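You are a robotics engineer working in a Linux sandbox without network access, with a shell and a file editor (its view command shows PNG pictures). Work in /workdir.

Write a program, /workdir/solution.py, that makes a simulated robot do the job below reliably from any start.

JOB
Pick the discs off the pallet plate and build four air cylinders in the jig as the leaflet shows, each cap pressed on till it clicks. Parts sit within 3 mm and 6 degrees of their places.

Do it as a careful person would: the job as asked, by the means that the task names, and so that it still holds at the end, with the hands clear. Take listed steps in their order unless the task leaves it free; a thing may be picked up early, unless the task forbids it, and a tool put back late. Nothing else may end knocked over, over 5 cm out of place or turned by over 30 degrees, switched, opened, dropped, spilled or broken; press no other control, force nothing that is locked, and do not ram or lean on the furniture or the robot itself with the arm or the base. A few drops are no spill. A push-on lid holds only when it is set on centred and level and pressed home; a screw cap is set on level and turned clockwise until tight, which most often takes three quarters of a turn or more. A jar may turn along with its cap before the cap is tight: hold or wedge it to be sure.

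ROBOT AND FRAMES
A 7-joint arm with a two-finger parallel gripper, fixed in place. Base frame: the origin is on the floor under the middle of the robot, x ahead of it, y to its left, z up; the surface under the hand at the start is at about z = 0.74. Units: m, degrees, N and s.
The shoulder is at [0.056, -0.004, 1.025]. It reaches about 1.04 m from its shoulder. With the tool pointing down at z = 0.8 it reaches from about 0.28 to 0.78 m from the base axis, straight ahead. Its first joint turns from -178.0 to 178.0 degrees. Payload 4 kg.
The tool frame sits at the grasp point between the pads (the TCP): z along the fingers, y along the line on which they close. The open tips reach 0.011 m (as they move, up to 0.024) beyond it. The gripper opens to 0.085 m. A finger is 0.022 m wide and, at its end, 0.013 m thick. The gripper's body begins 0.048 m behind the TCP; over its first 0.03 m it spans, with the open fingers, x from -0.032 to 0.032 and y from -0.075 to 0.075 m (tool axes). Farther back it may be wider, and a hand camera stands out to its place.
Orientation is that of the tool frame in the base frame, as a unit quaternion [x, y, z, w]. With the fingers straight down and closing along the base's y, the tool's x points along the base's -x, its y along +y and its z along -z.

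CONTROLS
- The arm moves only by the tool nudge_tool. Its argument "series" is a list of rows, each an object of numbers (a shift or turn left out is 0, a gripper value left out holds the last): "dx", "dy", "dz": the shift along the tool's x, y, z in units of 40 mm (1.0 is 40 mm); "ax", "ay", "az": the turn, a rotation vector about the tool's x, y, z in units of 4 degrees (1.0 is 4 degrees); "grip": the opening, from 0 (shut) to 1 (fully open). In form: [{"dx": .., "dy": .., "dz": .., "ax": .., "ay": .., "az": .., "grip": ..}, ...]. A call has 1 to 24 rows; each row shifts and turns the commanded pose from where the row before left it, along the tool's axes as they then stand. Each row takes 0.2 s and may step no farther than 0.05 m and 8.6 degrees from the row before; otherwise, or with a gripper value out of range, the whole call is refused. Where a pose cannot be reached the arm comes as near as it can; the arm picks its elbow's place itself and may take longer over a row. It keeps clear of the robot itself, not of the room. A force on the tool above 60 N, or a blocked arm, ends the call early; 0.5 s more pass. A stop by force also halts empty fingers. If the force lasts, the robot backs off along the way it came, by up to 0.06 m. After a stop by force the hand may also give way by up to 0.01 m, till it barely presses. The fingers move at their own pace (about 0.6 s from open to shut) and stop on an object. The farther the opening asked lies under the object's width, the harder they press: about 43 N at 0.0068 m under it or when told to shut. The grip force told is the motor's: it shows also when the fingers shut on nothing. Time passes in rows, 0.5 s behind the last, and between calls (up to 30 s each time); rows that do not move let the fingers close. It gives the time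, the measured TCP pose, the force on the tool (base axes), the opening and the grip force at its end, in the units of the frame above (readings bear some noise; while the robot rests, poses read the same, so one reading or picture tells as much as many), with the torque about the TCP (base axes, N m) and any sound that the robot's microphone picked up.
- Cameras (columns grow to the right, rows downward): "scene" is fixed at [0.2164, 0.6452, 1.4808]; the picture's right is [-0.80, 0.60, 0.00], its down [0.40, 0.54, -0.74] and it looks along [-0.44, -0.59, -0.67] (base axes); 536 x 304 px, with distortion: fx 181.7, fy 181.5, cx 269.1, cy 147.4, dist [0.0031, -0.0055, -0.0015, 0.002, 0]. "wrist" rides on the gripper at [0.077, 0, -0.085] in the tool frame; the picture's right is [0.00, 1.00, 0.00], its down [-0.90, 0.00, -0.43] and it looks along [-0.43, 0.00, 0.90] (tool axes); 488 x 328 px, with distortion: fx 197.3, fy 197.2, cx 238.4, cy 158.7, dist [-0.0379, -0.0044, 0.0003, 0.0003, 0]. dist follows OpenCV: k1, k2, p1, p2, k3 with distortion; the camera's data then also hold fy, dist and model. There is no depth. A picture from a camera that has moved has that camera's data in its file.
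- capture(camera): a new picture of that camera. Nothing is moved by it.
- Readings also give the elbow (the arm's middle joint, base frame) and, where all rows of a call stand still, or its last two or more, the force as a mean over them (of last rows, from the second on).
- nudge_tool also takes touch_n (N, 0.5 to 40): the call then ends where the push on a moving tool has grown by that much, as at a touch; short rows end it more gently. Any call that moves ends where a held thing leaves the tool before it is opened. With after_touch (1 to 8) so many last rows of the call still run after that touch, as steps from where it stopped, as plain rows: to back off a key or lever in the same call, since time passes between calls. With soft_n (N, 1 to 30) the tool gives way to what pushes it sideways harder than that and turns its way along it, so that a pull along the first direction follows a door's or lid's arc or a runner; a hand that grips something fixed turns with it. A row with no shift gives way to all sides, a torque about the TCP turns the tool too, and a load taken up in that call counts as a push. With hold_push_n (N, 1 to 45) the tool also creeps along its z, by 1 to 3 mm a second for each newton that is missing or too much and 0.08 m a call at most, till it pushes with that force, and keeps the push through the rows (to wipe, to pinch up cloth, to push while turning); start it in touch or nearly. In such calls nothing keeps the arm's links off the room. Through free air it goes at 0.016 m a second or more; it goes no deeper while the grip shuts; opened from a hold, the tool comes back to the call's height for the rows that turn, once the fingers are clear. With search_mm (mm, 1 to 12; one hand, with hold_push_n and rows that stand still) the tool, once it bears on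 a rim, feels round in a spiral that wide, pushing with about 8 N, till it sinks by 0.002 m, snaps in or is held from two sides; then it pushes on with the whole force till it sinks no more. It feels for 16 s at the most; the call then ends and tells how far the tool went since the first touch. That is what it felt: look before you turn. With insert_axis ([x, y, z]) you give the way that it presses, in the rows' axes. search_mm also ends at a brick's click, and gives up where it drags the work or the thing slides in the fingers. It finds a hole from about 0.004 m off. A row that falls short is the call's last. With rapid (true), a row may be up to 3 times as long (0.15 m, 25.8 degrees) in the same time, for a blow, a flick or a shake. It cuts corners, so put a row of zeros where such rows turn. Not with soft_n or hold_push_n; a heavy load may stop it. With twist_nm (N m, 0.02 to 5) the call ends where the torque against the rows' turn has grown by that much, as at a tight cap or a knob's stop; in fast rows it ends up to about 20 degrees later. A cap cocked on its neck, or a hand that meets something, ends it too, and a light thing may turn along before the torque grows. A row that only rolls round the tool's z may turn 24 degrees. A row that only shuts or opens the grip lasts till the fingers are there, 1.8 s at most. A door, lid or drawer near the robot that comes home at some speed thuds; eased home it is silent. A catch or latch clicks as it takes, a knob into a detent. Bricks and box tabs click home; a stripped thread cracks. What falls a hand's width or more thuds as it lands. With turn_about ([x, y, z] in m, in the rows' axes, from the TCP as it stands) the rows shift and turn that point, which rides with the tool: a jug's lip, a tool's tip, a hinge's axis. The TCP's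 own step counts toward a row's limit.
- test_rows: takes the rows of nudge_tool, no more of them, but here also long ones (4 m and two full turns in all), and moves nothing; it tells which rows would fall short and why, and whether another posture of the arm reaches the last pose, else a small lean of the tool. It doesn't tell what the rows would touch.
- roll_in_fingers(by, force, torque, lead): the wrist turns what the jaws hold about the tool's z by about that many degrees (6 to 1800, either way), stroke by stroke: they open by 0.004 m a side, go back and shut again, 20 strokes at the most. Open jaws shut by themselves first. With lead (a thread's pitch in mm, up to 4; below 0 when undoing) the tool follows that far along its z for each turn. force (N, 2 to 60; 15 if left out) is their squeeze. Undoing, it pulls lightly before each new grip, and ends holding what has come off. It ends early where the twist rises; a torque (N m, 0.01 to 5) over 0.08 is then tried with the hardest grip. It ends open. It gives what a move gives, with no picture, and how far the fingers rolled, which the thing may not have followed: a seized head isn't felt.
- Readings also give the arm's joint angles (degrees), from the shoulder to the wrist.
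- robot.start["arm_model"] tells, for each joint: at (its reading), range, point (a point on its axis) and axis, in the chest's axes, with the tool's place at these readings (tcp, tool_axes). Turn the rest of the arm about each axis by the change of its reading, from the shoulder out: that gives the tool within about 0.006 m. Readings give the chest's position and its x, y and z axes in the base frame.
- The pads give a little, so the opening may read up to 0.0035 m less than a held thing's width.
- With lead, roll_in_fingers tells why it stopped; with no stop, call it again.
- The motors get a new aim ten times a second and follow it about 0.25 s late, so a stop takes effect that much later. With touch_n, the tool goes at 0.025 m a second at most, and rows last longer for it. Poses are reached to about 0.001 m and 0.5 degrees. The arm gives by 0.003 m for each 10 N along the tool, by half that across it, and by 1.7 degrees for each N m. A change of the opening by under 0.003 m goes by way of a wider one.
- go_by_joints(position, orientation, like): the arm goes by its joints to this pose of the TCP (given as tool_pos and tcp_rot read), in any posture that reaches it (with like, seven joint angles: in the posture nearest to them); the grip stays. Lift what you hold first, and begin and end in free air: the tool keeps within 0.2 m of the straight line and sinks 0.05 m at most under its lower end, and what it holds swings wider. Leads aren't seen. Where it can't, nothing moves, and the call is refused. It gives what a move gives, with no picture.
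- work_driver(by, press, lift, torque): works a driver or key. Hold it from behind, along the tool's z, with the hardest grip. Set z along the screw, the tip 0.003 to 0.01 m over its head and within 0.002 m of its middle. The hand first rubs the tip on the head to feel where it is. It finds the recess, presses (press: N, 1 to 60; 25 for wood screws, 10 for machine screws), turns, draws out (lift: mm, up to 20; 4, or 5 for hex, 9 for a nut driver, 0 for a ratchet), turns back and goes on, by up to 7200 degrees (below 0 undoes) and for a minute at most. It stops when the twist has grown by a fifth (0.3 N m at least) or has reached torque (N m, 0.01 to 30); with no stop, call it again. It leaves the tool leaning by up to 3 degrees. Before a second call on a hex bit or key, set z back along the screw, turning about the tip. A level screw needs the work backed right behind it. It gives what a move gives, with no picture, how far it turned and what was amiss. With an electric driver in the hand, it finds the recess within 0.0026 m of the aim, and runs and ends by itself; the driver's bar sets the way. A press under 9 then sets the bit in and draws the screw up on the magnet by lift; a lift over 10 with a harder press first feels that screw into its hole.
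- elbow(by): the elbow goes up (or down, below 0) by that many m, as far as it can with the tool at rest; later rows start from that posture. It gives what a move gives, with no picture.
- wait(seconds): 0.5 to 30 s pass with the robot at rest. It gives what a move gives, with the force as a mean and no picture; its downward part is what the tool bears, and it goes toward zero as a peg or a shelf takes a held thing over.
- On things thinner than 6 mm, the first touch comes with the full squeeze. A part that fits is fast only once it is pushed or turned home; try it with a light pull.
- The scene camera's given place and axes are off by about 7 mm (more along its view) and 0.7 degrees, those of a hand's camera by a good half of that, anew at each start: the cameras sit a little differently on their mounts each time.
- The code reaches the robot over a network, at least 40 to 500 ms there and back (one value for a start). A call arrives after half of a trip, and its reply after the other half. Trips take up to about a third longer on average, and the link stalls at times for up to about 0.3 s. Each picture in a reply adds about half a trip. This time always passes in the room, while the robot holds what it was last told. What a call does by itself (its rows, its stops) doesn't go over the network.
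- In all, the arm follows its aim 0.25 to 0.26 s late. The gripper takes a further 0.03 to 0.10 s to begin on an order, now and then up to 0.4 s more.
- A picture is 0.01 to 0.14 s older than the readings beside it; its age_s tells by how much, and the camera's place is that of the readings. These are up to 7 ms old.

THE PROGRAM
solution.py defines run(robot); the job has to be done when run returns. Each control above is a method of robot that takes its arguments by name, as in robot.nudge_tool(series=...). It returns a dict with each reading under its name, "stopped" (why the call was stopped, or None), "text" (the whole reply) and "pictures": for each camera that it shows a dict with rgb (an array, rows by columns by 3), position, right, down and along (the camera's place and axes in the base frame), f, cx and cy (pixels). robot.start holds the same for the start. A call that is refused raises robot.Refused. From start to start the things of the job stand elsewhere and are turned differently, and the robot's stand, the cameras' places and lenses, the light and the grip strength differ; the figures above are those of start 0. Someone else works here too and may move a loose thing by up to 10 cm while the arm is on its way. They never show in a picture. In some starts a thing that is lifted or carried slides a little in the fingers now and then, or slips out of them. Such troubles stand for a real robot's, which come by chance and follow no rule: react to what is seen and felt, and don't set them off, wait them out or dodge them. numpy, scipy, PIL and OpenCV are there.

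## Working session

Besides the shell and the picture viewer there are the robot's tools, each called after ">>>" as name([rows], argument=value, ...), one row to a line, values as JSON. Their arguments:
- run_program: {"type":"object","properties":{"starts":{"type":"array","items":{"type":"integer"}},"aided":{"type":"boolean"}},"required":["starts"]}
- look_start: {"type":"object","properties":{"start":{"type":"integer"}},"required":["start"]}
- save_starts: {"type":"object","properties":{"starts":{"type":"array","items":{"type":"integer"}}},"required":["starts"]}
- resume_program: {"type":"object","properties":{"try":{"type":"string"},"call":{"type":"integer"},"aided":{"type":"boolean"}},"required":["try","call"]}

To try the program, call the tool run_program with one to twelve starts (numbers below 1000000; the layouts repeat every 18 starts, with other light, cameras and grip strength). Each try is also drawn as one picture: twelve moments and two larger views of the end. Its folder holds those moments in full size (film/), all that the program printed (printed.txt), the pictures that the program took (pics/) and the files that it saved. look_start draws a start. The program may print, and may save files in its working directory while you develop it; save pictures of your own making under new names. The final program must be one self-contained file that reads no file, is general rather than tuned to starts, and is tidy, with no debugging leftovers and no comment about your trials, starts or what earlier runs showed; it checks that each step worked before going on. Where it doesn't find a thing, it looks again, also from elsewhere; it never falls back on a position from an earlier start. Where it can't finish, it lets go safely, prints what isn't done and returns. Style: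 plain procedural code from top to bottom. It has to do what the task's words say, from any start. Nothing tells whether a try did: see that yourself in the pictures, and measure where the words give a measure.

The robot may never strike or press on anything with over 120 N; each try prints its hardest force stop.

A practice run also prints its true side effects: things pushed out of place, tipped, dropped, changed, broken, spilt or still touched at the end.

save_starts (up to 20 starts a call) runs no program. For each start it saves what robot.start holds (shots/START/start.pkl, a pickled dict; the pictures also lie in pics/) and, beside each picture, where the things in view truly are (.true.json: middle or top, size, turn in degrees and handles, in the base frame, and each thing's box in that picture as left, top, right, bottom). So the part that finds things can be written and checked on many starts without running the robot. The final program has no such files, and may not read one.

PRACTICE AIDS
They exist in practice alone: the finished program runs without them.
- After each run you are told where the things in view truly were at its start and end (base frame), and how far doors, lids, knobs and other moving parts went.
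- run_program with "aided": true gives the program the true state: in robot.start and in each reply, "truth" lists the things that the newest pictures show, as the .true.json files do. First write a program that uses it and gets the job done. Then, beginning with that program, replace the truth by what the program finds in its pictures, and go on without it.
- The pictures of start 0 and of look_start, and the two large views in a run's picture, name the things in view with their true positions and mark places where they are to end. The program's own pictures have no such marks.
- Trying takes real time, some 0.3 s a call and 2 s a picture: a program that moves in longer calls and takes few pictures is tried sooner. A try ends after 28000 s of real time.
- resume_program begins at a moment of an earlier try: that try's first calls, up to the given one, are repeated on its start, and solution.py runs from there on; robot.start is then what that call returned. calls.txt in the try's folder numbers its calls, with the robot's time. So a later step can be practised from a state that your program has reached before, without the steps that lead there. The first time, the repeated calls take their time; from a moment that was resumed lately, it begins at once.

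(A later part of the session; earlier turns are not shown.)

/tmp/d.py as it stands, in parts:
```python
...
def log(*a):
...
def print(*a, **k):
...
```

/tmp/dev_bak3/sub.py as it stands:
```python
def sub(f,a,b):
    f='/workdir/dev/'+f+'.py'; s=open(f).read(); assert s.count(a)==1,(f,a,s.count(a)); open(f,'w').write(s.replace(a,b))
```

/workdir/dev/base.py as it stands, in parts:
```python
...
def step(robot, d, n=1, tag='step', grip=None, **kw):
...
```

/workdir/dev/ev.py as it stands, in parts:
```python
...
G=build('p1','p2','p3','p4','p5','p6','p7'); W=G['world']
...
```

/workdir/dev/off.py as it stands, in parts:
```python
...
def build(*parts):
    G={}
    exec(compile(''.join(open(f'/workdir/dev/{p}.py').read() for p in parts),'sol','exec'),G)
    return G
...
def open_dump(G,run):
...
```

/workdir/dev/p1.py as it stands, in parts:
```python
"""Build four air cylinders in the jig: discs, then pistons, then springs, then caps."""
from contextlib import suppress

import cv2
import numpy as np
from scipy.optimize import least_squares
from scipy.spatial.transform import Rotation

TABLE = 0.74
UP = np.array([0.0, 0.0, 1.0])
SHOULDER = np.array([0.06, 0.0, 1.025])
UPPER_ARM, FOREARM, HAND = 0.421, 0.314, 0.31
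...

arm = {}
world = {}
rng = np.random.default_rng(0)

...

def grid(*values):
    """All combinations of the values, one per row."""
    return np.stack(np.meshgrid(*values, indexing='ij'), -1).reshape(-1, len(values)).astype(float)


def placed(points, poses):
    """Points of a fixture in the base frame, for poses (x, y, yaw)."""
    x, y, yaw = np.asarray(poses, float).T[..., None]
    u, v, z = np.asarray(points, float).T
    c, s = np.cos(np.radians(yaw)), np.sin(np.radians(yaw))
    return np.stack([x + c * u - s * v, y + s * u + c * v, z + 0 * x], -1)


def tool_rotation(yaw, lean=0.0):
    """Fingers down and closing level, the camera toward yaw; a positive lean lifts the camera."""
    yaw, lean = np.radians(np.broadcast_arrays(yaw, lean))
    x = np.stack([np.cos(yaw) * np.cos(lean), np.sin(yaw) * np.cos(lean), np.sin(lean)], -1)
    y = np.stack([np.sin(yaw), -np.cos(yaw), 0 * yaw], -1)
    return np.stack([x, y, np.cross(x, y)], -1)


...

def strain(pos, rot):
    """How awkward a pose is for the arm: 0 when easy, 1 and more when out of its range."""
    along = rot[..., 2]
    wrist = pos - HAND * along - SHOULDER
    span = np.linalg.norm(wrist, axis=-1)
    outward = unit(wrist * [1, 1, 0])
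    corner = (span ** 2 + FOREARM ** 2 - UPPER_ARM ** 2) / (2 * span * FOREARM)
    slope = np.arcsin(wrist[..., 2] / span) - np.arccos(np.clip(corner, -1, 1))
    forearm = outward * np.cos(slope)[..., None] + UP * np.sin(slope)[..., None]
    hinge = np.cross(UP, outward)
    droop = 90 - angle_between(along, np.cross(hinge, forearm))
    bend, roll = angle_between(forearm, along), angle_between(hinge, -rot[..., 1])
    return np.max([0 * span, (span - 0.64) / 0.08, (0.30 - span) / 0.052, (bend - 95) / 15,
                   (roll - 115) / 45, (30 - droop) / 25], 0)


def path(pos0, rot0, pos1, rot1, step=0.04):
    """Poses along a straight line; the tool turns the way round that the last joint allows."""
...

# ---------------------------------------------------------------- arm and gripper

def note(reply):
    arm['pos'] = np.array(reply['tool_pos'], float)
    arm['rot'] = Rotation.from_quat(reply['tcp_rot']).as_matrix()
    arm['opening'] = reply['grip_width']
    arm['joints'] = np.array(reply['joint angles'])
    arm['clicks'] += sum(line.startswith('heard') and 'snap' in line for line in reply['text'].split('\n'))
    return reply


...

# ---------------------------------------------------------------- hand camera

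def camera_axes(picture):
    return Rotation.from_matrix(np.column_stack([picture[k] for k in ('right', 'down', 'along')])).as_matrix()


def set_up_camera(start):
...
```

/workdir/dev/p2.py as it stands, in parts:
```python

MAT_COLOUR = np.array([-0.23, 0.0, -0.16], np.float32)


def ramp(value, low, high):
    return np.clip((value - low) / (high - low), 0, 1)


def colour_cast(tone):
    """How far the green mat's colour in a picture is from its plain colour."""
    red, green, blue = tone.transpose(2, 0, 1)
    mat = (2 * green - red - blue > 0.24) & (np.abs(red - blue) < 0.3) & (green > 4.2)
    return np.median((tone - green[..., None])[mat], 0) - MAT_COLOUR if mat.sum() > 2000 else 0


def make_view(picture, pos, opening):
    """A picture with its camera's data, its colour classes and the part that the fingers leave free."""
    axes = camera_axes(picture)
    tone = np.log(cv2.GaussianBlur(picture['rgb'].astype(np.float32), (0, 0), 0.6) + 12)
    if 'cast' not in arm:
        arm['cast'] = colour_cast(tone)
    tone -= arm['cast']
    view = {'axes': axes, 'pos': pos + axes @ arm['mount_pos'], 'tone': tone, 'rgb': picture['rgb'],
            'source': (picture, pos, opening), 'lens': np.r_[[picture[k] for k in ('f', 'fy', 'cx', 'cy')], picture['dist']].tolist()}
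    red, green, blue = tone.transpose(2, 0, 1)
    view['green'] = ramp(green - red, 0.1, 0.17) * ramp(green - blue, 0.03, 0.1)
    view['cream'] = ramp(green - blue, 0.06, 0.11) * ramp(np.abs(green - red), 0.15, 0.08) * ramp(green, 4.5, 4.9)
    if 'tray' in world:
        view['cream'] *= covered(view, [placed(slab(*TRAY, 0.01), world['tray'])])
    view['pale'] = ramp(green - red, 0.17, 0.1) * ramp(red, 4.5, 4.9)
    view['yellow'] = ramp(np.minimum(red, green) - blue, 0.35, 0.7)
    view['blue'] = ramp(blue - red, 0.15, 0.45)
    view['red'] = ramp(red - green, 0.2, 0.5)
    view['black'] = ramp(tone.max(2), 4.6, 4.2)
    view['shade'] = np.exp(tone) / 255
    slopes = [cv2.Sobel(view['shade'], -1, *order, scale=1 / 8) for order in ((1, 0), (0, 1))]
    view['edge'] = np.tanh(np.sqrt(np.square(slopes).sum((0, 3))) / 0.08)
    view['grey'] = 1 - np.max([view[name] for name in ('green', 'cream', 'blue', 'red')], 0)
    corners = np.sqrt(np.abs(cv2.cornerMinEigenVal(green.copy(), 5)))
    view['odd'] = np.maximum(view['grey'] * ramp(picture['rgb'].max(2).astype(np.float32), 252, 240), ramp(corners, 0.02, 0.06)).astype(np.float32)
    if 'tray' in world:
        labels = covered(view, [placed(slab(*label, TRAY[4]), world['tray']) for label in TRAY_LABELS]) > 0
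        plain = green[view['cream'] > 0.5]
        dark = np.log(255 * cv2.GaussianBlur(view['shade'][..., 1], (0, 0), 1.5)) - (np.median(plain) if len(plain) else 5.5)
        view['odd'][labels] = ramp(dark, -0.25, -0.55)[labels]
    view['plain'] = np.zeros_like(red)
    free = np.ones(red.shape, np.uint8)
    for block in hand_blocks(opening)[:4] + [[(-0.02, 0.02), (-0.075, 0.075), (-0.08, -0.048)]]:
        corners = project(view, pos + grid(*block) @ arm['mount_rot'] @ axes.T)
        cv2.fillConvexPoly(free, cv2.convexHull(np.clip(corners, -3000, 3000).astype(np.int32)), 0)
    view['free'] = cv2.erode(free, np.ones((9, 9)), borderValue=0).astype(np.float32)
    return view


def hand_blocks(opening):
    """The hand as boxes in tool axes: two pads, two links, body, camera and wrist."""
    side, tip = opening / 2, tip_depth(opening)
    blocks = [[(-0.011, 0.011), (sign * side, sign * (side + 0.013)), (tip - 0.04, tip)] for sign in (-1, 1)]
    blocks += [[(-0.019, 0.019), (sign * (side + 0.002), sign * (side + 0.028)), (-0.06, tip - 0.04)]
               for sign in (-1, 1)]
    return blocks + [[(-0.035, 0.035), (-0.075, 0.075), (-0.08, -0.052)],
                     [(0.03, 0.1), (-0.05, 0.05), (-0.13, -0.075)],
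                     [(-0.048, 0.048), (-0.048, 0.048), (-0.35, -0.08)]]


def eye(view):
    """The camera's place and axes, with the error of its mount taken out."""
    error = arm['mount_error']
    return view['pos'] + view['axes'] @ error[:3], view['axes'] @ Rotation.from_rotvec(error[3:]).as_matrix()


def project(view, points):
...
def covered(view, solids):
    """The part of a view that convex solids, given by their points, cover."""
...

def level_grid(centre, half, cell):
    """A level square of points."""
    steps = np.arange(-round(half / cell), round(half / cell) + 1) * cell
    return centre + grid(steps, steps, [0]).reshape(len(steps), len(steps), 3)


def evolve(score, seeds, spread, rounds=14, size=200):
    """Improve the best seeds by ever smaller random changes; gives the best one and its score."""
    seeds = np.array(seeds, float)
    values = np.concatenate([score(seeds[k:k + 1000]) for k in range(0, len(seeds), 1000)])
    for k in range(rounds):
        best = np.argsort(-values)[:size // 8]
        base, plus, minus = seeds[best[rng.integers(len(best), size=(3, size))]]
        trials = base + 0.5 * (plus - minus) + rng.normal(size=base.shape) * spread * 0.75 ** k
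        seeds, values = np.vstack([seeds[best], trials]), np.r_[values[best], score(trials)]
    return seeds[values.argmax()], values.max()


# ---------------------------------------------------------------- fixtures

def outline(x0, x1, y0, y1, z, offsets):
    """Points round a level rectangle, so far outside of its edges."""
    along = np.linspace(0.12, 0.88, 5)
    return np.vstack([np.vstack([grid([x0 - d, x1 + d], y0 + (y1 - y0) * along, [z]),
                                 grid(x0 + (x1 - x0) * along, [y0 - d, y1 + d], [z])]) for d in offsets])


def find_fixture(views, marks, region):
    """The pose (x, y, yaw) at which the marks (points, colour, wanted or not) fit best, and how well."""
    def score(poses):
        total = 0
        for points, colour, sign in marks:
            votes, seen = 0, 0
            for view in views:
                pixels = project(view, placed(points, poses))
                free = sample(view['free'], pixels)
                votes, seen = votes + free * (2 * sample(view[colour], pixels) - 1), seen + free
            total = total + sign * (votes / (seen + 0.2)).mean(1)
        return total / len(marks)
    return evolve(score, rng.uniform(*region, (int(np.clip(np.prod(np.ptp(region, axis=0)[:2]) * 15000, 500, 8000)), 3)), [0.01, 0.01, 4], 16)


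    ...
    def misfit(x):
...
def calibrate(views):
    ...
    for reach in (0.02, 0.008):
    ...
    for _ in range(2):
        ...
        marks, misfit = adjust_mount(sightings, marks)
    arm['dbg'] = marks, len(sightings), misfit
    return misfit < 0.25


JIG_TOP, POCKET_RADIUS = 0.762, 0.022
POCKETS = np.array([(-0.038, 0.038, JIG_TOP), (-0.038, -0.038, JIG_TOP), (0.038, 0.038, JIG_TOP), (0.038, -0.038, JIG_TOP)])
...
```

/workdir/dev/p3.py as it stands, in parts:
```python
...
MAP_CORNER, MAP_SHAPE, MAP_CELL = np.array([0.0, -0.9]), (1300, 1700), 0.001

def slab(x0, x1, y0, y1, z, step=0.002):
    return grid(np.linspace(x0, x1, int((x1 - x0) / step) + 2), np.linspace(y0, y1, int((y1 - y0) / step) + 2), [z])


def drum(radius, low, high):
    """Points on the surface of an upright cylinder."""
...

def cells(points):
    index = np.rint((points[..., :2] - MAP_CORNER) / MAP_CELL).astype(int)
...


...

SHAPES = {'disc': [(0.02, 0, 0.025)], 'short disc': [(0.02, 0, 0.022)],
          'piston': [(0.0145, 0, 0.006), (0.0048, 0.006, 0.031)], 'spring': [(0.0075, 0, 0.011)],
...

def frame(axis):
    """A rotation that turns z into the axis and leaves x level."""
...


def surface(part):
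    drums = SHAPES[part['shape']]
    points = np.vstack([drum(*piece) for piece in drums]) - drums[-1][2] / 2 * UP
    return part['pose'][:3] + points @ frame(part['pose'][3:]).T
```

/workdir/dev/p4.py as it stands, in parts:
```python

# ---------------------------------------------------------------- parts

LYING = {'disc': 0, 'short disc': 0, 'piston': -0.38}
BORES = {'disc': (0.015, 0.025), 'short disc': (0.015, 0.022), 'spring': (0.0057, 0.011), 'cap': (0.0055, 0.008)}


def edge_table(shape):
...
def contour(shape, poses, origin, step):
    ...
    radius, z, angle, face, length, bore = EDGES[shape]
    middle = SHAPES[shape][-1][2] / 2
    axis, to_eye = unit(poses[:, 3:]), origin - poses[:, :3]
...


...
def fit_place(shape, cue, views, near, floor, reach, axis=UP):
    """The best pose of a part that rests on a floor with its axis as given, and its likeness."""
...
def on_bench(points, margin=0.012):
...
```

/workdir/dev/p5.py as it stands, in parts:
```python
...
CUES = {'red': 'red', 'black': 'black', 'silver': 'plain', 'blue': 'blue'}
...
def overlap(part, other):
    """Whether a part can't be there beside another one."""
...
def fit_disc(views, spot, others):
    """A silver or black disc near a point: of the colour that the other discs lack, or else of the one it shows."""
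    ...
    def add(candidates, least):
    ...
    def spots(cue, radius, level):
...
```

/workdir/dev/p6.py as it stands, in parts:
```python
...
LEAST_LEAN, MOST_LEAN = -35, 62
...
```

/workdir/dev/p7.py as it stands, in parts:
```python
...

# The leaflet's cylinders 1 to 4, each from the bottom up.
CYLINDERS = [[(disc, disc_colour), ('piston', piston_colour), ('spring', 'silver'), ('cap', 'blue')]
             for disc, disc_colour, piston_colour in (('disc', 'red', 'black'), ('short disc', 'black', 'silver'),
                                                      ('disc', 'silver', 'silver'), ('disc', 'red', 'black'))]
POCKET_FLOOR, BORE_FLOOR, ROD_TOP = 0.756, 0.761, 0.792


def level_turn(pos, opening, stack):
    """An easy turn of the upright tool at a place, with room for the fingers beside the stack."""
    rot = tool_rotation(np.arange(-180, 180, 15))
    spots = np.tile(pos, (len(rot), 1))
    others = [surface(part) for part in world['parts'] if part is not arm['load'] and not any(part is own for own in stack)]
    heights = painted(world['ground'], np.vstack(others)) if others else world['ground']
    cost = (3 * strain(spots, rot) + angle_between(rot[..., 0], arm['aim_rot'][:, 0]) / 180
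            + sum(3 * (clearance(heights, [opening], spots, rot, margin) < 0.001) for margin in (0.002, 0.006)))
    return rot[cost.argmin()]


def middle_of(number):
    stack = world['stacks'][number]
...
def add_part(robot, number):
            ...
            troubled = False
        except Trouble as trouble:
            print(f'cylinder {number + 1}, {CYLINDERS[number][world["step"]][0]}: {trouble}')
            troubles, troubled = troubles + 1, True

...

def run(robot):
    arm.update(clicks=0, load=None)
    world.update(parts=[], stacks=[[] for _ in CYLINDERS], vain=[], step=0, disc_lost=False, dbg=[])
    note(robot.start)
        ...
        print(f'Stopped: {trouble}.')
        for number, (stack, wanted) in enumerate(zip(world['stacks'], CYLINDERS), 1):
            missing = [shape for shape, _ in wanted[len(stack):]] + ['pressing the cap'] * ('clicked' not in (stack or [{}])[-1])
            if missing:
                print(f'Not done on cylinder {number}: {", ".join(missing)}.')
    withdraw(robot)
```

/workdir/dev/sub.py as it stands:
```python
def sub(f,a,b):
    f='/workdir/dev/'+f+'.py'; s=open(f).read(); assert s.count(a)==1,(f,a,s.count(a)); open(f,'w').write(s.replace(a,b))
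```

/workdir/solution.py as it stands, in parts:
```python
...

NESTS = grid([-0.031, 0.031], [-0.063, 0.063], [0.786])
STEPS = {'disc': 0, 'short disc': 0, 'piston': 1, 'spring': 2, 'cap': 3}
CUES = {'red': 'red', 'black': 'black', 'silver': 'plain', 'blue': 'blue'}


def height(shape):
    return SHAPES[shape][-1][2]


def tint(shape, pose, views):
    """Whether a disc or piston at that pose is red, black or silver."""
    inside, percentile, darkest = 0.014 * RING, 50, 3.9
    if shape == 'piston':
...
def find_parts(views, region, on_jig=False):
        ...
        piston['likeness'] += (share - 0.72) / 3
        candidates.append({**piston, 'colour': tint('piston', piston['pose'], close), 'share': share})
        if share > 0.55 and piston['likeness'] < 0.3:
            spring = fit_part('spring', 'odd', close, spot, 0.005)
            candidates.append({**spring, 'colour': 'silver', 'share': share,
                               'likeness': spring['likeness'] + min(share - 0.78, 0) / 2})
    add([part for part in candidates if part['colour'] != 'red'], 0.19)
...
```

```bash
cd /workdir; python3 - <<'E'
import sys; sys.path.insert(0,'dev')
from sub import sub
sub('p5',"""        discs = [{**fit_disc(close, spot, parts), 'share': share} for spot, share, close in spots('odd', 0.02, 0.021) if share > 0.58]
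        add(discs, 0.22)
        candidates = [{**disc, 'likeness': disc['likeness'] + 0.06} for disc in discs if disc['pose'][5] < 0.2]
""","""        discs = [(fit_disc(close, spot, parts), share) for spot, share, close in spots('odd', 0.02, 0.021) if share > 0.58]
        add([disc for disc, share in discs if share > 0.66], 0.21)
        candidates = [{**disc, 'likeness': disc['likeness'] + 0.06} for disc, _ in discs if abs(disc['pose'][5]) < 0.15]
""")
sub('p6',"np.linspace(-0.008, 0.008, 5)).T","np.linspace(-0.009, 0.009, 7)).T")
sub('p6',"""    body = surface(part)
    heights = painted""","""    askew = np.abs(lean - np.clip(lean, LEAST_LEAN, MOST_LEAN))
    body = surface(part)
    heights = painted""")
sub('p6',"4 + np.abs(lean - np.clip(lean, LEAST_LEAN, MOST_LEAN)) / 10 + drop / 0.004)","4 + askew / 10 + 8 * ramp(askew, 75, 95) + drop / 0.004)")
E
cat > dev/t36.py <<'E'
import sys; sys.path.insert(0,'/workdir/dev')
from ev import *
D=open_dump(G,'024_start54'); J=W['jig']; G['map_fixtures'](); W['parts']=[]
G['arm']['aim_rot']=G['tool_rotation'](0)
for xy in ((-0.09,-0.45),(0.1,-0.2),(0.25,-0.35),(-0.1,0.3)):
  for shape,z,ax in (('cap',0.744,(0,0,-1)),('disc',0.7525,(0,0,-1)),('cap',0.744,(0,0,1))):
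    p={'shape':shape,'pose':np.r_[J[:2]+xy,z,ax].astype(float)}; t=time.time()
    g=G['plan_grasp'](p,0)
    print(xy,shape,ax[2],g and 'cost %.1f bite %.1f lean %d (%.1fs)'%(g['cost'],g['bite']*1e3,np.degrees(np.arcsin(g['rot'][2,0])),time.time()-t))
E
python3 dev/t36.py
```

```text
(-0.09, -0.45) cap -1 cost 21.2 bite 1.9 lean -40 (3.4s)
(-0.09, -0.45) disc -1 cost 11.8 bite 11.0 lean -50 (3.4s)
(-0.09, -0.45) cap 1 cost 0.0 bite 6.5 lean 0 (4.0s)
(0.1, -0.2) cap -1 None
(0.1, -0.2) disc -1 cost 13.8 bite 8.2 lean -40 (3.2s)
(0.1, -0.2) cap 1 None
(0.25, -0.35) cap -1 cost 21.9 bite 1.9 lean -40 (1.2s)
(0.25, -0.35) disc -1 cost 13.6 bite 11.0 lean -50 (1.3s)
(0.25, -0.35) cap 1 cost 6.7 bite 4.7 lean 29 (1.2s)
(-0.1, 0.3) cap -1 cost 21.3 bite 1.9 lean -40 (3.5s)
(-0.1, 0.3) disc -1 cost 11.7 bite 11.0 lean -50 (3.7s)
(-0.1, 0.3) cap 1 cost 0.0 bite 6.5 lean 0 (4.0s)
```

```bash
cd /workdir; python3 - <<'E'
import sys,re; sys.path.insert(0,'dev')
from sub import sub
# ---- p1: constants of the work, grouped
sub('p1','''"""Build four air cylinders in the jig: discs, then pistons, then springs, then caps."""
''','''"""Build four air cylinders in the jig: discs, then pistons, then springs, then caps.

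The hand camera finds the fixtures and the parts by fitting their shapes to pictures from several sides. Each part
is looked at again just before it is picked up and is lowered by touch. The jig is checked after every step.
Lengths are in m, angles in degrees. A part's pose is its centre and its axis, a fixture's is (x, y, yaw).
"""
''')
sub('p1','''TABLE = 0.74
UP = np.array([0.0, 0.0, 1.0])
SHOULDER''','''# The leaflet's cylinders 1 to 4, each from the bottom up.
CYLINDERS = [[('disc', 'red'), ('piston', 'black'), ('spring', 'silver'), ('cap', 'blue')],
             [('short disc', 'black'), ('piston', 'silver'), ('spring', 'silver'), ('cap', 'blue')],
             [('disc', 'silver'), ('piston', 'silver'), ('spring', 'silver'), ('cap', 'blue')],
             [('disc', 'red'), ('piston', 'black'), ('spring', 'silver'), ('cap', 'blue')]]
STEPS = {'disc': 0, 'short disc': 0, 'piston': 1, 'spring': 2, 'cap': 3}

# Each part as drums (radius, from and to above its foot), and its bore (radius, mouth above its foot).
SHAPES = {'disc': [(0.02, 0, 0.025)], 'short disc': [(0.02, 0, 0.022)],
          'piston': [(0.0145, 0, 0.006), (0.0048, 0.006, 0.031)], 'spring': [(0.0075, 0, 0.011)],
          'cap': [(0.0145, 0, 0.004), (0.02, 0.004, 0.008)]}
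BORES = {'disc': (0.015, 0.025), 'short disc': (0.015, 0.022), 'spring': (0.0057, 0.011), 'cap': (0.0055, 0.008)}

# Heights of the bench, of the jig and of a cylinder in it.
TABLE, JIG_TOP, POCKET_FLOOR, BORE_FLOOR, ROD_TOP = 0.74, 0.762, 0.756, 0.761, 0.792

UP = np.array([0.0, 0.0, 1.0])
RING = np.array([(np.cos(a), np.sin(a), 0) for a in np.radians(np.arange(0, 360, 15))])
SHOULDER''')
sub('p1','''arm = {}
world = {}
''','''arm = {}    # the hand's state and the camera's calibration
world = {}  # the fixtures, maps and parts as last seen
''')
s2=open('dev/p2.py').read(); s3=open('dev/p3.py').read(); s4=open('dev/p4.py').read()
def cut(s,a,b):
    i=s.index(a); j=s.index(b,i) if b else len(s); return s[:i]+s[j:], s[i:j]
s2,ramp=cut(s2,'def ramp(','def colour_cast')
s2,_=cut(s2,'MAT_COLOUR =','def colour_cast')
s2,lg=cut(s2,'def level_grid(','def evolve(')
s2,ev=cut(s2,'def evolve(','# ---------------------------------------------------------------- fixtures')
s2,hb=cut(s2,'def hand_blocks(','def eye(')
s2,ol=cut(s2,'def outline(','def find_fixture(')
s2,_=cut(s2,'JIG_TOP, POCKET_RADIUS',None)
s3,_=cut(s3,'BENCH = ','def slab(')
s3,sl=cut(s3,'def slab(','def cells(')
s3,_=cut(s3,'SHAPES = {','def frame(')
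s3,fr=cut(s3,'def frame(',None)
sub('p1','def grid(*values):',ramp+'def grid(*values):')
sub('p1','def placed(points, poses):',lg+sl.replace('def slab(x0, x1, y0, y1, z, step=0.002):\n','def slab(x0, x1, y0, y1, z, step=0.002):\n    """Points on a level rectangle."""\n')+ol+'def placed(points, poses):')
fr=fr.rstrip('\n')+'\n\n\n'
fr=fr.replace('def surface(part):\n','def height(shape):\n    return SHAPES[shape][-1][2]\n\n\ndef surface(part):\n    """Points on a part, where it is."""\n').replace("    drums = SHAPES[part['shape']]\n    points = np.vstack([drum(*piece) for piece in drums]) - drums[-1][2] / 2 * UP\n","    points = np.vstack([drum(*piece) for piece in SHAPES[part['shape']]]) - height(part['shape']) / 2 * UP\n")
sub('p1','def tool_rotation(yaw',fr+ev+'# ---------------------------------------------------------------- arm and gripper\n\ndef tool_rotation(yaw')
sub('p1','def strain(pos, rot):',hb+'def strain(pos, rot):')
sub('p1','''# ---------------------------------------------------------------- arm and gripper

def note(reply):
''','''def note(reply):
    """Keep the readings of a reply."""
''')
s=open('dev/p1.py').read()
s,cam=cut(s,'# ---------------------------------------------------------------- hand camera',None)
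open('dev/p1.py','w').write(s)
consts='''# ---------------------------------------------------------------- fixtures, each in its own frame

def sloped(points):
    """Points lifted onto the leaning leaflet."""
    return points + points[:, :1] * LEAFLET_SLOPE * UP


# Rectangles are (x0, x1, y0, y1, z). A look lists points, a colour class and whether it is wanted there.
BENCH = (-0.2, 0.42, -0.55, 0.55, TABLE)
JIG_BASE = (-0.0905, 0.08, -0.0875, 0.0875, 0.756)
STRIPE = (-0.09, -0.08, -0.0595, 0.0595, 0.7565)
POCKETS, POCKET_RADIUS = grid([-0.038, 0.038], [0.038, -0.038], [JIG_TOP]), 0.022
JIG_MARKS = np.vstack([POCKETS + [-0.028, 0.027, 0], grid([-0.085], STRIPE[2:4], STRIPE[4:])])
JIG_LOOK = [(outline(*STRIPE, [-0.0007, -0.0015, -0.004]), 'yellow', 1),
            (outline(*STRIPE, [0.0007, 0.0015, 0.004]), 'yellow', -1),
            (outline(*JIG_BASE, [-0.005, -0.02, -0.04]), 'green', -1),
            (outline(*JIG_BASE, [0.012, 0.03]), 'green', 1),
            (np.vstack([pocket + POCKET_RADIUS * RING for pocket in POCKETS]), 'edge', 1)]

TRAY = (-0.1, 0.1, -0.11, 0.11, 0.748)
PEGS = np.vstack([np.c_[grid([x], [-0.078, -0.026, 0.026, 0.078], TRAY[4:]), [size] * 4]
                  for x, size in ((0.001, (0.0048, 0.006)), (0.064, (0.009, 0.011)), (0.064, (0.005, 0.016)))])
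TRAY_LABELS = [(x - 0.005, x + 0.005, -0.026, 0.026) for x in (-0.088, -0.021, 0.032)]
TRAY_SCREWS = [(x - 0.004, x + 0.004, y - 0.004, y + 0.004) for x in (-0.093, 0.093) for y in (-0.103, 0.103)]
TRAY_LOOK = [(outline(*TRAY, [-0.001, -0.003, -0.008, -0.03, -0.06]), 'cream', 1),
             (outline(*TRAY, [-0.001, -0.002]), 'green', -1),
             (outline(*TRAY, [0.001, 0.002, 0.008, 0.025]), 'green', 1)]

PALLET = (-0.0575, 0.0575, -0.0925, 0.0925, 0.789)
NESTS = grid([-0.031, 0.031], [-0.063, 0.063], [0.786])
PALLET_LOOK = [(outline(*PALLET, [-0.002, -0.008, -0.03]), 'green', -1),
               (outline(*PALLET, [0.002, 0.008, 0.03]), 'green', 1),
               (outline(*PALLET, [-0.005]), 'cream', -1),
               (np.vstack([(-0.031, y, 0.805) + 0.012 * RING[::2] for y in (-0.063, 0.063)]), 'red', 1)]

LEAFLET_SLOPE, LEAFLET_HALF, LEAFLET_DEPTH, LEAFLET_TOP = 1.88, 0.21, 0.2, 1.005
LEAFLET_EDGE = np.linspace(-0.19, 0.19, 9)
LEAFLET_LOOK = [(sloped(np.vstack([grid([0.001, 0.003], LEAFLET_EDGE, [TABLE]),
                                   grid([0.003, 0.01, 0.02, 0.04, 0.06], [-0.207, 0.207], [TABLE])])), 'green', -1),
                (grid([-0.003, -0.012], LEAFLET_EDGE, [TABLE]), 'green', 1),
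                (grid([-0.003, 0.005], [-0.235, -0.22, -0.214, 0.214, 0.22, 0.235], [TABLE]), 'green', 1),
                (sloped(grid([0.002, 0.03, 0.06, 0.09], [-0.205, -0.07, 0.07, 0.205], [TABLE])), 'pale', 1)]


'''
cam=cam.replace('hand camera\n\n','hand camera\n\nMAT_COLOUR = np.array([-0.23, 0.0, -0.16], np.float32)\n\n\n')
s2=consts+cam.rstrip('\n')+'\n\n\n'+s2.lstrip('\n').replace('-- fixtures\n','-- finding the fixtures\n').rstrip('\n')+'\n\n\n'
s3='# ---------------------------------------------------------------- height maps and travel\n\nMAP_CORNER, MAP_SHAPE, MAP_CELL = np.array([0.0, -0.9]), (1300, 1700), 0.001\n\n\n'+s3.strip('\n')+'\n\n\n'
open('dev/p2.py','w').write(s2); open('dev/p3.py','w').write(s3)
for p in ('p4','p5','p6','p7'):
    s=open(f'dev/{p}.py').read().strip('\n')+('\n\n\n' if p!='p7' else '\n'); open(f'dev/{p}.py','w').write(s)
sub('p4',"""-- parts

LYING = {'disc': 0, 'short disc': 0, 'piston': -0.38}
BORES = {'disc': (0.015, 0.025), 'short disc': (0.015, 0.022), 'spring': (0.0057, 0.011), 'cap': (0.0055, 0.008)}

""","""-- fitting parts to pictures

# The slope of a part's axis when it lies on its side.
LYING = {'disc': 0, 'short disc': 0, 'piston': -0.38}

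""")
sub('p4',"middle = SHAPES[shape][-1][2] / 2","middle = height(shape) / 2")
sub('p5',"""NESTS = grid([-0.031, 0.031], [-0.063, 0.063], [0.786])
STEPS = {'disc': 0, 'short disc': 0, 'piston': 1, 'spring': 2, 'cap': 3}
""","""# ---------------------------------------------------------------- finding the parts

""")
sub('p5',"""def height(shape):
    return SHAPES[shape][-1][2]


""","")
sub('p5',"piston['pose'], close), 'share': share})","piston['pose'], close)})")
sub('p5',"""'colour': 'silver', 'share': share,
                               'likeness'""","""'colour': 'silver', 'likeness'""")
s=open('dev/p7.py').read()
s,_=cut(s,"# The leaflet's cylinders","def level_turn"); open('dev/p7.py','w').write(s)
s=open('dev/p7.py').read()
s=re.sub(r"(\n +world\['dbg'\].append.*)",r"\1  #D",s).replace(", dbg=[])",")\n    world['dbg'] = []  #D"); open('dev/p7.py','w').write(s)
sub('p2',"    arm['dbg'] = marks, len(sightings), misfit\n","    arm['dbg'] = marks, len(sightings), misfit  #D\n")
sub('p2',"""'tone': tone, 'rgb': picture['rgb'],
            'source': (picture, pos, opening), 'lens'""","""'tone': tone, 'source': (picture, pos, opening),
            'lens'""")
E
cat > mk.sh <<'E'
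#!/bin/bash
cd /workdir
if [ "$1" = clean ]; then cat dev/p[1-7].py | grep -v '  #D$' > solution.py; else cat dev/p[1-7].py ${1:-dev/dbg.py} > solution.py; fi
python3 -m pyflakes solution.py 2>/dev/null | head; python3 -c "import ast;ast.parse(open('solution.py').read())"
E
./mk.sh clean; python3 -c "import solution" ; wc -l solution.py; awk 'length>120{print FILENAME":"FNR": "length}' dev/p[1-7].py | wc -l; awk 'length>128{print FILENAME":"FNR": "$0}' dev/p[1-7].py; cat dev/off.py; grep -n "'rgb'" dev/t29.py dev/t30.py dev/t33.py | cut -c1-120
```

```text
1477 solution.py
30
dev/p2.py:100:     view['odd'] = np.maximum(view['grey'] * ramp(picture['rgb'].max(2).astype(np.float32), 252, 240), ramp(corners, 0.02, 0.06)).astype(np.float32)
dev/p2.py:164:     return evolve(score, rng.uniform(*region, (int(np.clip(np.prod(np.ptp(region, axis=0)[:2]) * 15000, 500, 8000)), 3)), [0.01, 0.01, 4], 16)
dev/p4.py:119:         if free > 0.7 and (ray[:, 2] > world['floor'][cells(ray)]).all() and (ray[8:, 2] > world['ground'][cells(ray[8:])]).all():
dev/p5.py:71:             if part['likeness'] > least and on_bench(part['pose'][:3], 0.022) and not any(overlap(part, other) for other in parts):
dev/p5.py:196:     stops = [(x, y, yaw) for yaw, x, ys in ((90, -0.08, (-0.45, -0.3, -0.15, 0.05, 0.25, 0.45)), (-90, 0.1, (0.45, 0.25, 0.05, -0.15, -0.3, -0.45)))
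dev/p7.py:86:             points[np.linalg.norm((points - stack[0]['pose'][:3])[:, :2], axis=1) < 0.015, 2] = BORE_FLOOR + 0.006 * (len(stack) > 1)
dev/p7.py:110:         world['dbg'].append((number, 'other', False, better, angle_between(other[3:], UP), np.round(other[:3] - pose[:3], 3).tolist()))  #D
dev/p7.py:126:             disc['pose'], disc['likeness'] = fit_place(disc['shape'], CUES[disc['colour']], views, disc['pose'], POCKET_FLOOR, 0.003)
dev/p7.py:133:         jig, finished_ones = (cv2.dilate(covered(view, solids), np.ones((5, 5))) for solids in (world['pieces']['jig'] + built, done))
dev/p7.py:251:             missing = [shape for shape, _ in wanted[len(stack):]] + ['pressing the cap'] * ('clicked' not in (stack or [{}])[-1])
# offline harness
import sys,pickle,time,json,glob,os
import numpy as np
np.set_printoptions(suppress=True,linewidth=170,precision=4)
def build(*parts):
    G={}
    exec(compile(''.join(open(f'/workdir/dev/{p}.py').read() for p in parts),'sol','exec'),G)
    return G
def open_data(G,path):
    d=pickle.load(open(path,'rb')); G['arm'].clear(); G['world'].clear(); G['arm']['clicks']=0
    G['note'](d['start']); G['set_up_camera'](d['start'])
    def mk(v):
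        if isinstance(v,list): return [mk(x) for x in v]
        if isinstance(v,dict) and 'picture' in v: return G['make_view'](v['picture'],v['pos'],v['opening'])
        if isinstance(v,dict): return {k:mk(x) for k,x in v.items()}
        return v
    return {k:(mk(v) if k!='start' else v) for k,v in d.items()}
def mosaic(G,views,centre,half,cell,key='rgb'):
    P=G['level_grid'](np.array(centre),half,cell); S=[];
    for v in views:
        uv=G['project'](v,P); f=G['sample'](v['free'],uv)>0.99
        im=G['sample'](v[key],uv).astype(np.float32); im[~f]=np.nan; S.append(im)
    import warnings; warnings.simplefilter('ignore')
    return np.nan_to_num(np.nanmedian(S,0))
TJ={0:None}
def truth_jig(d):
    D=np.array([t['centre'] for t in d['truth'] if t['name']=='cylinder disc']); return np.r_[D[:,:2].min(0)-[0.009,0.187],0]
def overlay(G,v,shape,pose,half=0.028,n=190,draw=True,centre=None):
    import cv2
    P=pose[:3] if centre is None else centre; uv=G['project'](v,P); o=G['eye'](v)[0]; s=half/np.linalg.norm(P-o)*197*2/n
    M=np.array([[s,0,uv[0]-s*n/2],[0,s,uv[1]-s*n/2]])
    im=cv2.warpAffine(v['rgb'],M,(n,n),flags=cv2.WARP_INVERSE_MAP|cv2.INTER_CUBIC)
    if draw:
        pts,nr,L,outer=G['contour'](shape,pose[None],o,0.0)
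        for q,l,ou in zip((G['project'](v,pts[0])-M[:,2])/s,L[0],outer[0]):
            if l>0: cv2.circle(im,(int(q[0]*16),int(q[1]*16)),16,(255,0,255) if ou else (255,255,0),-1,cv2.LINE_AA,4)
    return im
def kind_of(G,c,J):
    T=c['truth']; P=np.array(T['centre']); V=c['views']
    shape={'cylinder disc':'disc','rod piston':'piston','cylinder cap':'cap','return spring':'spring'}[T['name']]
    if T['size'][2]==0.022: shape='short disc'
    if shape=='disc': col='red' if P[0]-J[0]<0.04 else 'grey'
    elif shape=='piston': col='black' if np.mean([G['sample'](v['black'],G['project'](v,P[None,None])) for v in V])>0.4 else 'grey'
    else: col={'short disc':'black','cap':'blue','spring':'grey'}[shape]
    floor=0.786 if 'disc' in shape else (0.748 if T['foot_top_z'][0]>0.745 else 0.74)
    return shape,col,floor,P,V
def open_dump(G,run):
    D=pickle.load(open(f'/workdir/runs/{run}/dump.pkl','rb')); G['arm'].clear(); G['world'].clear(); G['arm'].update(D['arm']); G['world'].update(D['world']); G['map_fixtures']()
    return D
def load_item(G,it):
    G['world']['parts']=[dict(p) for p in it['parts']]
    return [G['make_view'](v['picture'],v['pos'],v['opening']) for v in it['views']]
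dev/t30.py:15:    rows.append(np.hstack([f(v) for v in (V*3)[:3]]+[f({**v,'rgb':(np.dstack([v['odd'],v['odd'],1-G['cover
dev/t33.py:8:    for key in('rgb','odd'):
dev/t33.py:11:            im=v['rgb'].copy() if key=='rgb' else (np.dstack([v['odd'],v['odd']*v['free'],0.5*(1-v['free']
```

```bash
cd /workdir; python3 - <<'E'
import sys,re; sys.path.insert(0,'dev')
from sub import sub
s=open('dev/p2.py').read()
i=s.index('def make_view('); j=s.index('def eye(')
s=s[:i]+'''def make_view(picture, pos, opening):
    """A picture with its camera's data, its colour classes and the part that the fingers leave free."""
    axes = camera_axes(picture)
    tone = np.log(cv2.GaussianBlur(picture['rgb'].astype(np.float32), (0, 0), 0.6) + 12)
    if 'cast' not in arm:
        arm['cast'] = colour_cast(tone)
    tone -= arm['cast']
    view = {'axes': axes, 'pos': pos + axes @ arm['mount_pos'], 'source': (picture, pos, opening),
            'lens': np.r_[[picture[k] for k in ('f', 'fy', 'cx', 'cy')], picture['dist']].tolist(),
            'tone': tone, 'shade': np.exp(tone) / 255}
    red, green, blue = tone.transpose(2, 0, 1)
    view['green'] = ramp(green - red, 0.1, 0.17) * ramp(green - blue, 0.03, 0.1)
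    view['cream'] = ramp(green - blue, 0.06, 0.11) * ramp(np.abs(green - red), 0.15, 0.08) * ramp(green, 4.5, 4.9)
    if 'tray' in world:
        view['cream'] *= covered(view, [placed(slab(*TRAY, 0.01), world['tray'])])
    view['pale'] = ramp(green - red, 0.17, 0.1) * ramp(red, 4.5, 4.9)
    view['yellow'] = ramp(np.minimum(red, green) - blue, 0.35, 0.7)
    view['blue'] = ramp(blue - red, 0.15, 0.45)
    view['red'] = ramp(red - green, 0.2, 0.5)
    view['black'] = ramp(tone.max(2), 4.6, 4.2)
    view['plain'] = np.zeros_like(red)
    slopes = [cv2.Sobel(view['shade'], -1, *order, scale=1 / 8) for order in ((1, 0), (0, 1))]
    view['edge'] = np.tanh(np.sqrt(np.square(slopes).sum((0, 3))) / 0.08)
    view['odd'] = oddness(view, picture['rgb'])
    free = np.ones(red.shape, np.uint8)
    for block in hand_blocks(opening)[:4] + [[(-0.02, 0.02), (-0.075, 0.075), (-0.08, -0.048)]]:
        corners = project(view, pos + grid(*block) @ arm['mount_rot'] @ axes.T)
        cv2.fillConvexPoly(free, cv2.convexHull(np.clip(corners, -3000, 3000).astype(np.int32)), 0)
    view['free'] = cv2.erode(free, np.ones((9, 9)), borderValue=0).astype(np.float32)
    return view


def oddness(view, rgb):
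    """Where a view may show a silver or black part: grey but no glare, finely patterned, or dark on a label."""
    grey = 1 - np.max([view[name] for name in ('green', 'cream', 'blue', 'red')], 0)
    brightness = view['tone'][..., 1].copy()
    pattern = np.sqrt(np.abs(cv2.cornerMinEigenVal(brightness, 5)))
    odd = np.maximum(grey * ramp(rgb.max(2).astype(np.float32), 252, 240), ramp(pattern, 0.02, 0.06))
    if 'tray' in world:
        labels = covered(view, [placed(slab(*label, TRAY[4]), world['tray']) for label in TRAY_LABELS]) > 0
        plain = brightness[view['cream'] > 0.5]
        blurred = np.log(255 * cv2.GaussianBlur(view['shade'][..., 1], (0, 0), 1.5))
        odd[labels] = ramp(blurred - (np.median(plain) if len(plain) else 5.5), -0.25, -0.55)[labels]
    return odd.astype(np.float32)


'''+s[j:]
open('dev/p2.py','w').write(s)
sub('p2',"""    return evolve(score, rng.uniform(*region, (int(np.clip(np.prod(np.ptp(region, axis=0)[:2]) * 15000, 500, 8000)), 3)), [0.01, 0.01, 4], 16)
""","""
    count = int(np.clip(np.prod(np.ptp(region, axis=0)[:2]) * 15000, 500, 8000))
    return evolve(score, rng.uniform(*region, (count, 3)), [0.01, 0.01, 4], 16)
""")
sub('p4',"""        if free > 0.7 and (ray[:, 2] > world['floor'][cells(ray)]).all() and (ray[8:, 2] > world['ground'][cells(ray[8:])]).all():
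""","""        over_floor, over_ground = (ray[:, 2] > world[name][cells(ray)] for name in ('floor', 'ground'))
        if free > 0.7 and over_floor.all() and over_ground[8:].all():
""")
sub('p5',"""            if part['likeness'] > least and on_bench(part['pose'][:3], 0.022) and not any(overlap(part, other) for other in parts):
""","""            room = on_bench(part['pose'][:3], 0.022) and not any(overlap(part, other) for other in parts)
            if room and part['likeness'] > least:
""")
sub('p5',"""    stops = [(x, y, yaw) for yaw, x, ys in ((90, -0.08, (-0.45, -0.3, -0.15, 0.05, 0.25, 0.45)), (-90, 0.1, (0.45, 0.25, 0.05, -0.15, -0.3, -0.45)))
             for y in ys] + [(0.28, -0.3, -30), (0.28, -0.45, 30), (0.28, 0.42, 0)]
""","""    ys = [-0.45, -0.3, -0.15, 0.05, 0.25, 0.45]
    stops = np.vstack([grid([-0.08], ys, [90]), grid([0.1], ys[::-1], [-90]),
                       (0.28, -0.3, -30), (0.28, -0.45, 30), (0.28, 0.42, 0)])
""")
sub('p7',"""            points[np.linalg.norm((points - stack[0]['pose'][:3])[:, :2], axis=1) < 0.015, 2] = BORE_FLOOR + 0.006 * (len(stack) > 1)
""","""            bore = np.linalg.norm((points - stack[0]['pose'][:3])[:, :2], axis=1) < BORES['disc'][0]
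            points[bore, 2] = BORE_FLOOR + 0.006 * (len(stack) > 1)
""")
sub('p7',"""            disc['pose'], disc['likeness'] = fit_place(disc['shape'], CUES[disc['colour']], views, disc['pose'], POCKET_FLOOR, 0.003)
""","""            disc['pose'], disc['likeness'] = fit_place(disc['shape'], CUES[disc['colour']], views, disc['pose'],
                                                       POCKET_FLOOR, 0.003)
""")
sub('p7',"""        jig, finished_ones = (cv2.dilate(covered(view, solids), np.ones((5, 5))) for solids in (world['pieces']['jig'] + built, done))
""","""        jig, finished_ones = (cv2.dilate(covered(view, solids), np.ones((5, 5)))
                              for solids in (world['pieces']['jig'] + built, done))
""")
sub('p7',"""        for number, (stack, wanted) in enumerate(zip(world['stacks'], CYLINDERS), 1):
            missing = [shape for shape, _ in wanted[len(stack):]] + ['pressing the cap'] * ('clicked' not in (stack or [{}])[-1])
            if missing:
                print(f'Not done on cylinder {number}: {", ".join(missing)}.')
""","""        report()
""")
sub('p7',"""    except Trouble as trouble:
        print(f'Stopped""","""    except (Trouble, ArithmeticError, LookupError, ValueError, cv2.error) as trouble:
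        print(f'Stopped""")
sub('p7',"""def run(robot):""","""def report():
    \"\"\"Print what is left to do on each cylinder.\"\"\"
    for number, (stack, wanted) in enumerate(zip(world['stacks'], CYLINDERS)):
        left = [f'fit the {colour} {shape}' for shape, colour in wanted[len(stack) - misfit(number):]]
        if not any('clicked' in part for part in stack):
            print(f'Not done on cylinder {number + 1}: {", ".join(left + ["press the cap home"])}.')


def run(robot):""")
E
sed -i "s/^def build(\*parts):/def rgbv(G):\n    f=G['make_view']; G['make_view']=lambda p,*a:{**f(p,*a),'rgb':p['rgb']}\ndef build(*parts):/; s/'sol','exec'),G)$/'sol','exec'),G); 'make_view' in G and rgbv(G)/" dev/off.py
./mk.sh clean; python3 -c "import solution" ; awk 'length>120{print FILENAME":"FNR": "$0}' dev/p[1-7].py | grep -v '#D'
```

```text
dev/p1.py:89:     return np.stack(np.broadcast_arrays(np.outer(r, np.cos(turn)), np.outer(r, np.sin(turn)), z[:, None]), -1).reshape(-1, 3)
dev/p3.py:13:     return cv2.dilate(heights, cv2.getStructuringElement(cv2.MORPH_ELLIPSE if size < 16 else cv2.MORPH_RECT, (size, size)))
dev/p3.py:28:               'leaflet': [np.minimum(sloped(slab(0, LEAFLET_DEPTH, -LEAFLET_HALF, LEAFLET_HALF, TABLE + 0.01)), LEAFLET_TOP)]}
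dev/p3.py:56:     for block, step in zip(hand_blocks(opening), [(0.006, 0.007, 0.014)] * 2 + [(0.014, 0.014, 0.03)] * 4 + [(0.05,) * 3]):
dev/p4.py:18:         rows += [(radius, z, 2 * np.pi * (k + 0.5) / count, face, 2 * np.pi * radius / count, bore) for k in range(count)]
dev/p4.py:49:     inside, outside = (np.stack([(radius + d * outward) * cos, (radius + d * outward) * sin, z - middle + d * upward], -1)
dev/p4.py:101:     seeds = np.c_[near[:2] + rng.normal(0, reach / 1.6, (1500, 2)), rng.choice(floors, 1500) + depth_below(shape, axes), axes]
dev/p4.py:108:     pose, value = max((evolve(lambda x: score(x, 0.8), guess + rng.normal(size=(160, 6)) * spread / 2, spread / 4, 12, 80)
dev/p4.py:189:     return ((local[..., :2] > np.add(BENCH[0:3:2], margin)) & (local[..., :2] < np.subtract(BENCH[1:4:2], margin))).all(-1)
dev/p5.py:64:         return ((low + 0.01 < centre[:2]).all() and (centre[:2] < high - 0.01).all() and len(best_views(views, centre)) > 1
dev/p5.py:81:         solids = [piece for name in fixtures for piece in world['pieces'][name]] + [surface(part)[::7] for part in known]
dev/p5.py:96:         discs = [(fit_disc(close, spot, parts), share) for spot, share, close in spots('odd', 0.02, 0.021) if share > 0.58]
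dev/p5.py:181:     near_strip = np.array([(-0.03, -0.44, 90), (-0.03, -0.29, 90), (-0.05, -0.14, 90), (-0.03, 0.13, 90), (0.03, 0.28, 90)])
dev/p6.py:3: # Where a part is gripped (radius, from and to above its foot), and the fingertips' height above its foot for fitting it.
dev/p6.py:55:                 + sum(0.7 * (clearance(heights, openings[::2], lifted, rot, margin) < 0) for margin in (0.002, 0.004, 0.007))
dev/p6.py:106:     index, yaw, lean = grid(np.argsort(merit)[:150:5], np.arange(-180, 180, 15), np.linspace(LEAST_LEAN, MOST_LEAN, 21)).T
dev/p6.py:229:         set_aside(robot, min(others, key=lambda other: np.linalg.norm(other['pose'][:3] - last_seen), default=part), daring)
dev/p7.py:7:     others = [surface(part) for part in world['parts'] if part is not arm['load'] and not any(part is own for own in stack)]
dev/p7.py:110:         other, better = fit_leaning(shape, 'changed', views, pose, 0.01, np.arange(seat_of(number, step), ROD_TOP, 0.003))
```

```bash
cd /workdir; sed -i 's/^DROPS = ([^)]*)/DROPS = (0, 0, 0, 0)/' dev/dbg.py; ./mk.sh; python3 dev/ev.py 024_start54 450-470 v | cut -c1-200
```

```text
456 f 3 sDI[-72,427,20] T88 L0.22/0.00 e0.6 T90
465 f 3 rDI[9,314,59] T0 L0.63/0.00 e0.9 T0 | bSH[-100,310,11] T0 L0.38/0.80 e0.6 T0 | !sSP[-78,423,9] T63 L0.20/0.00 | MISS disc[-72,426,20] T90
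```

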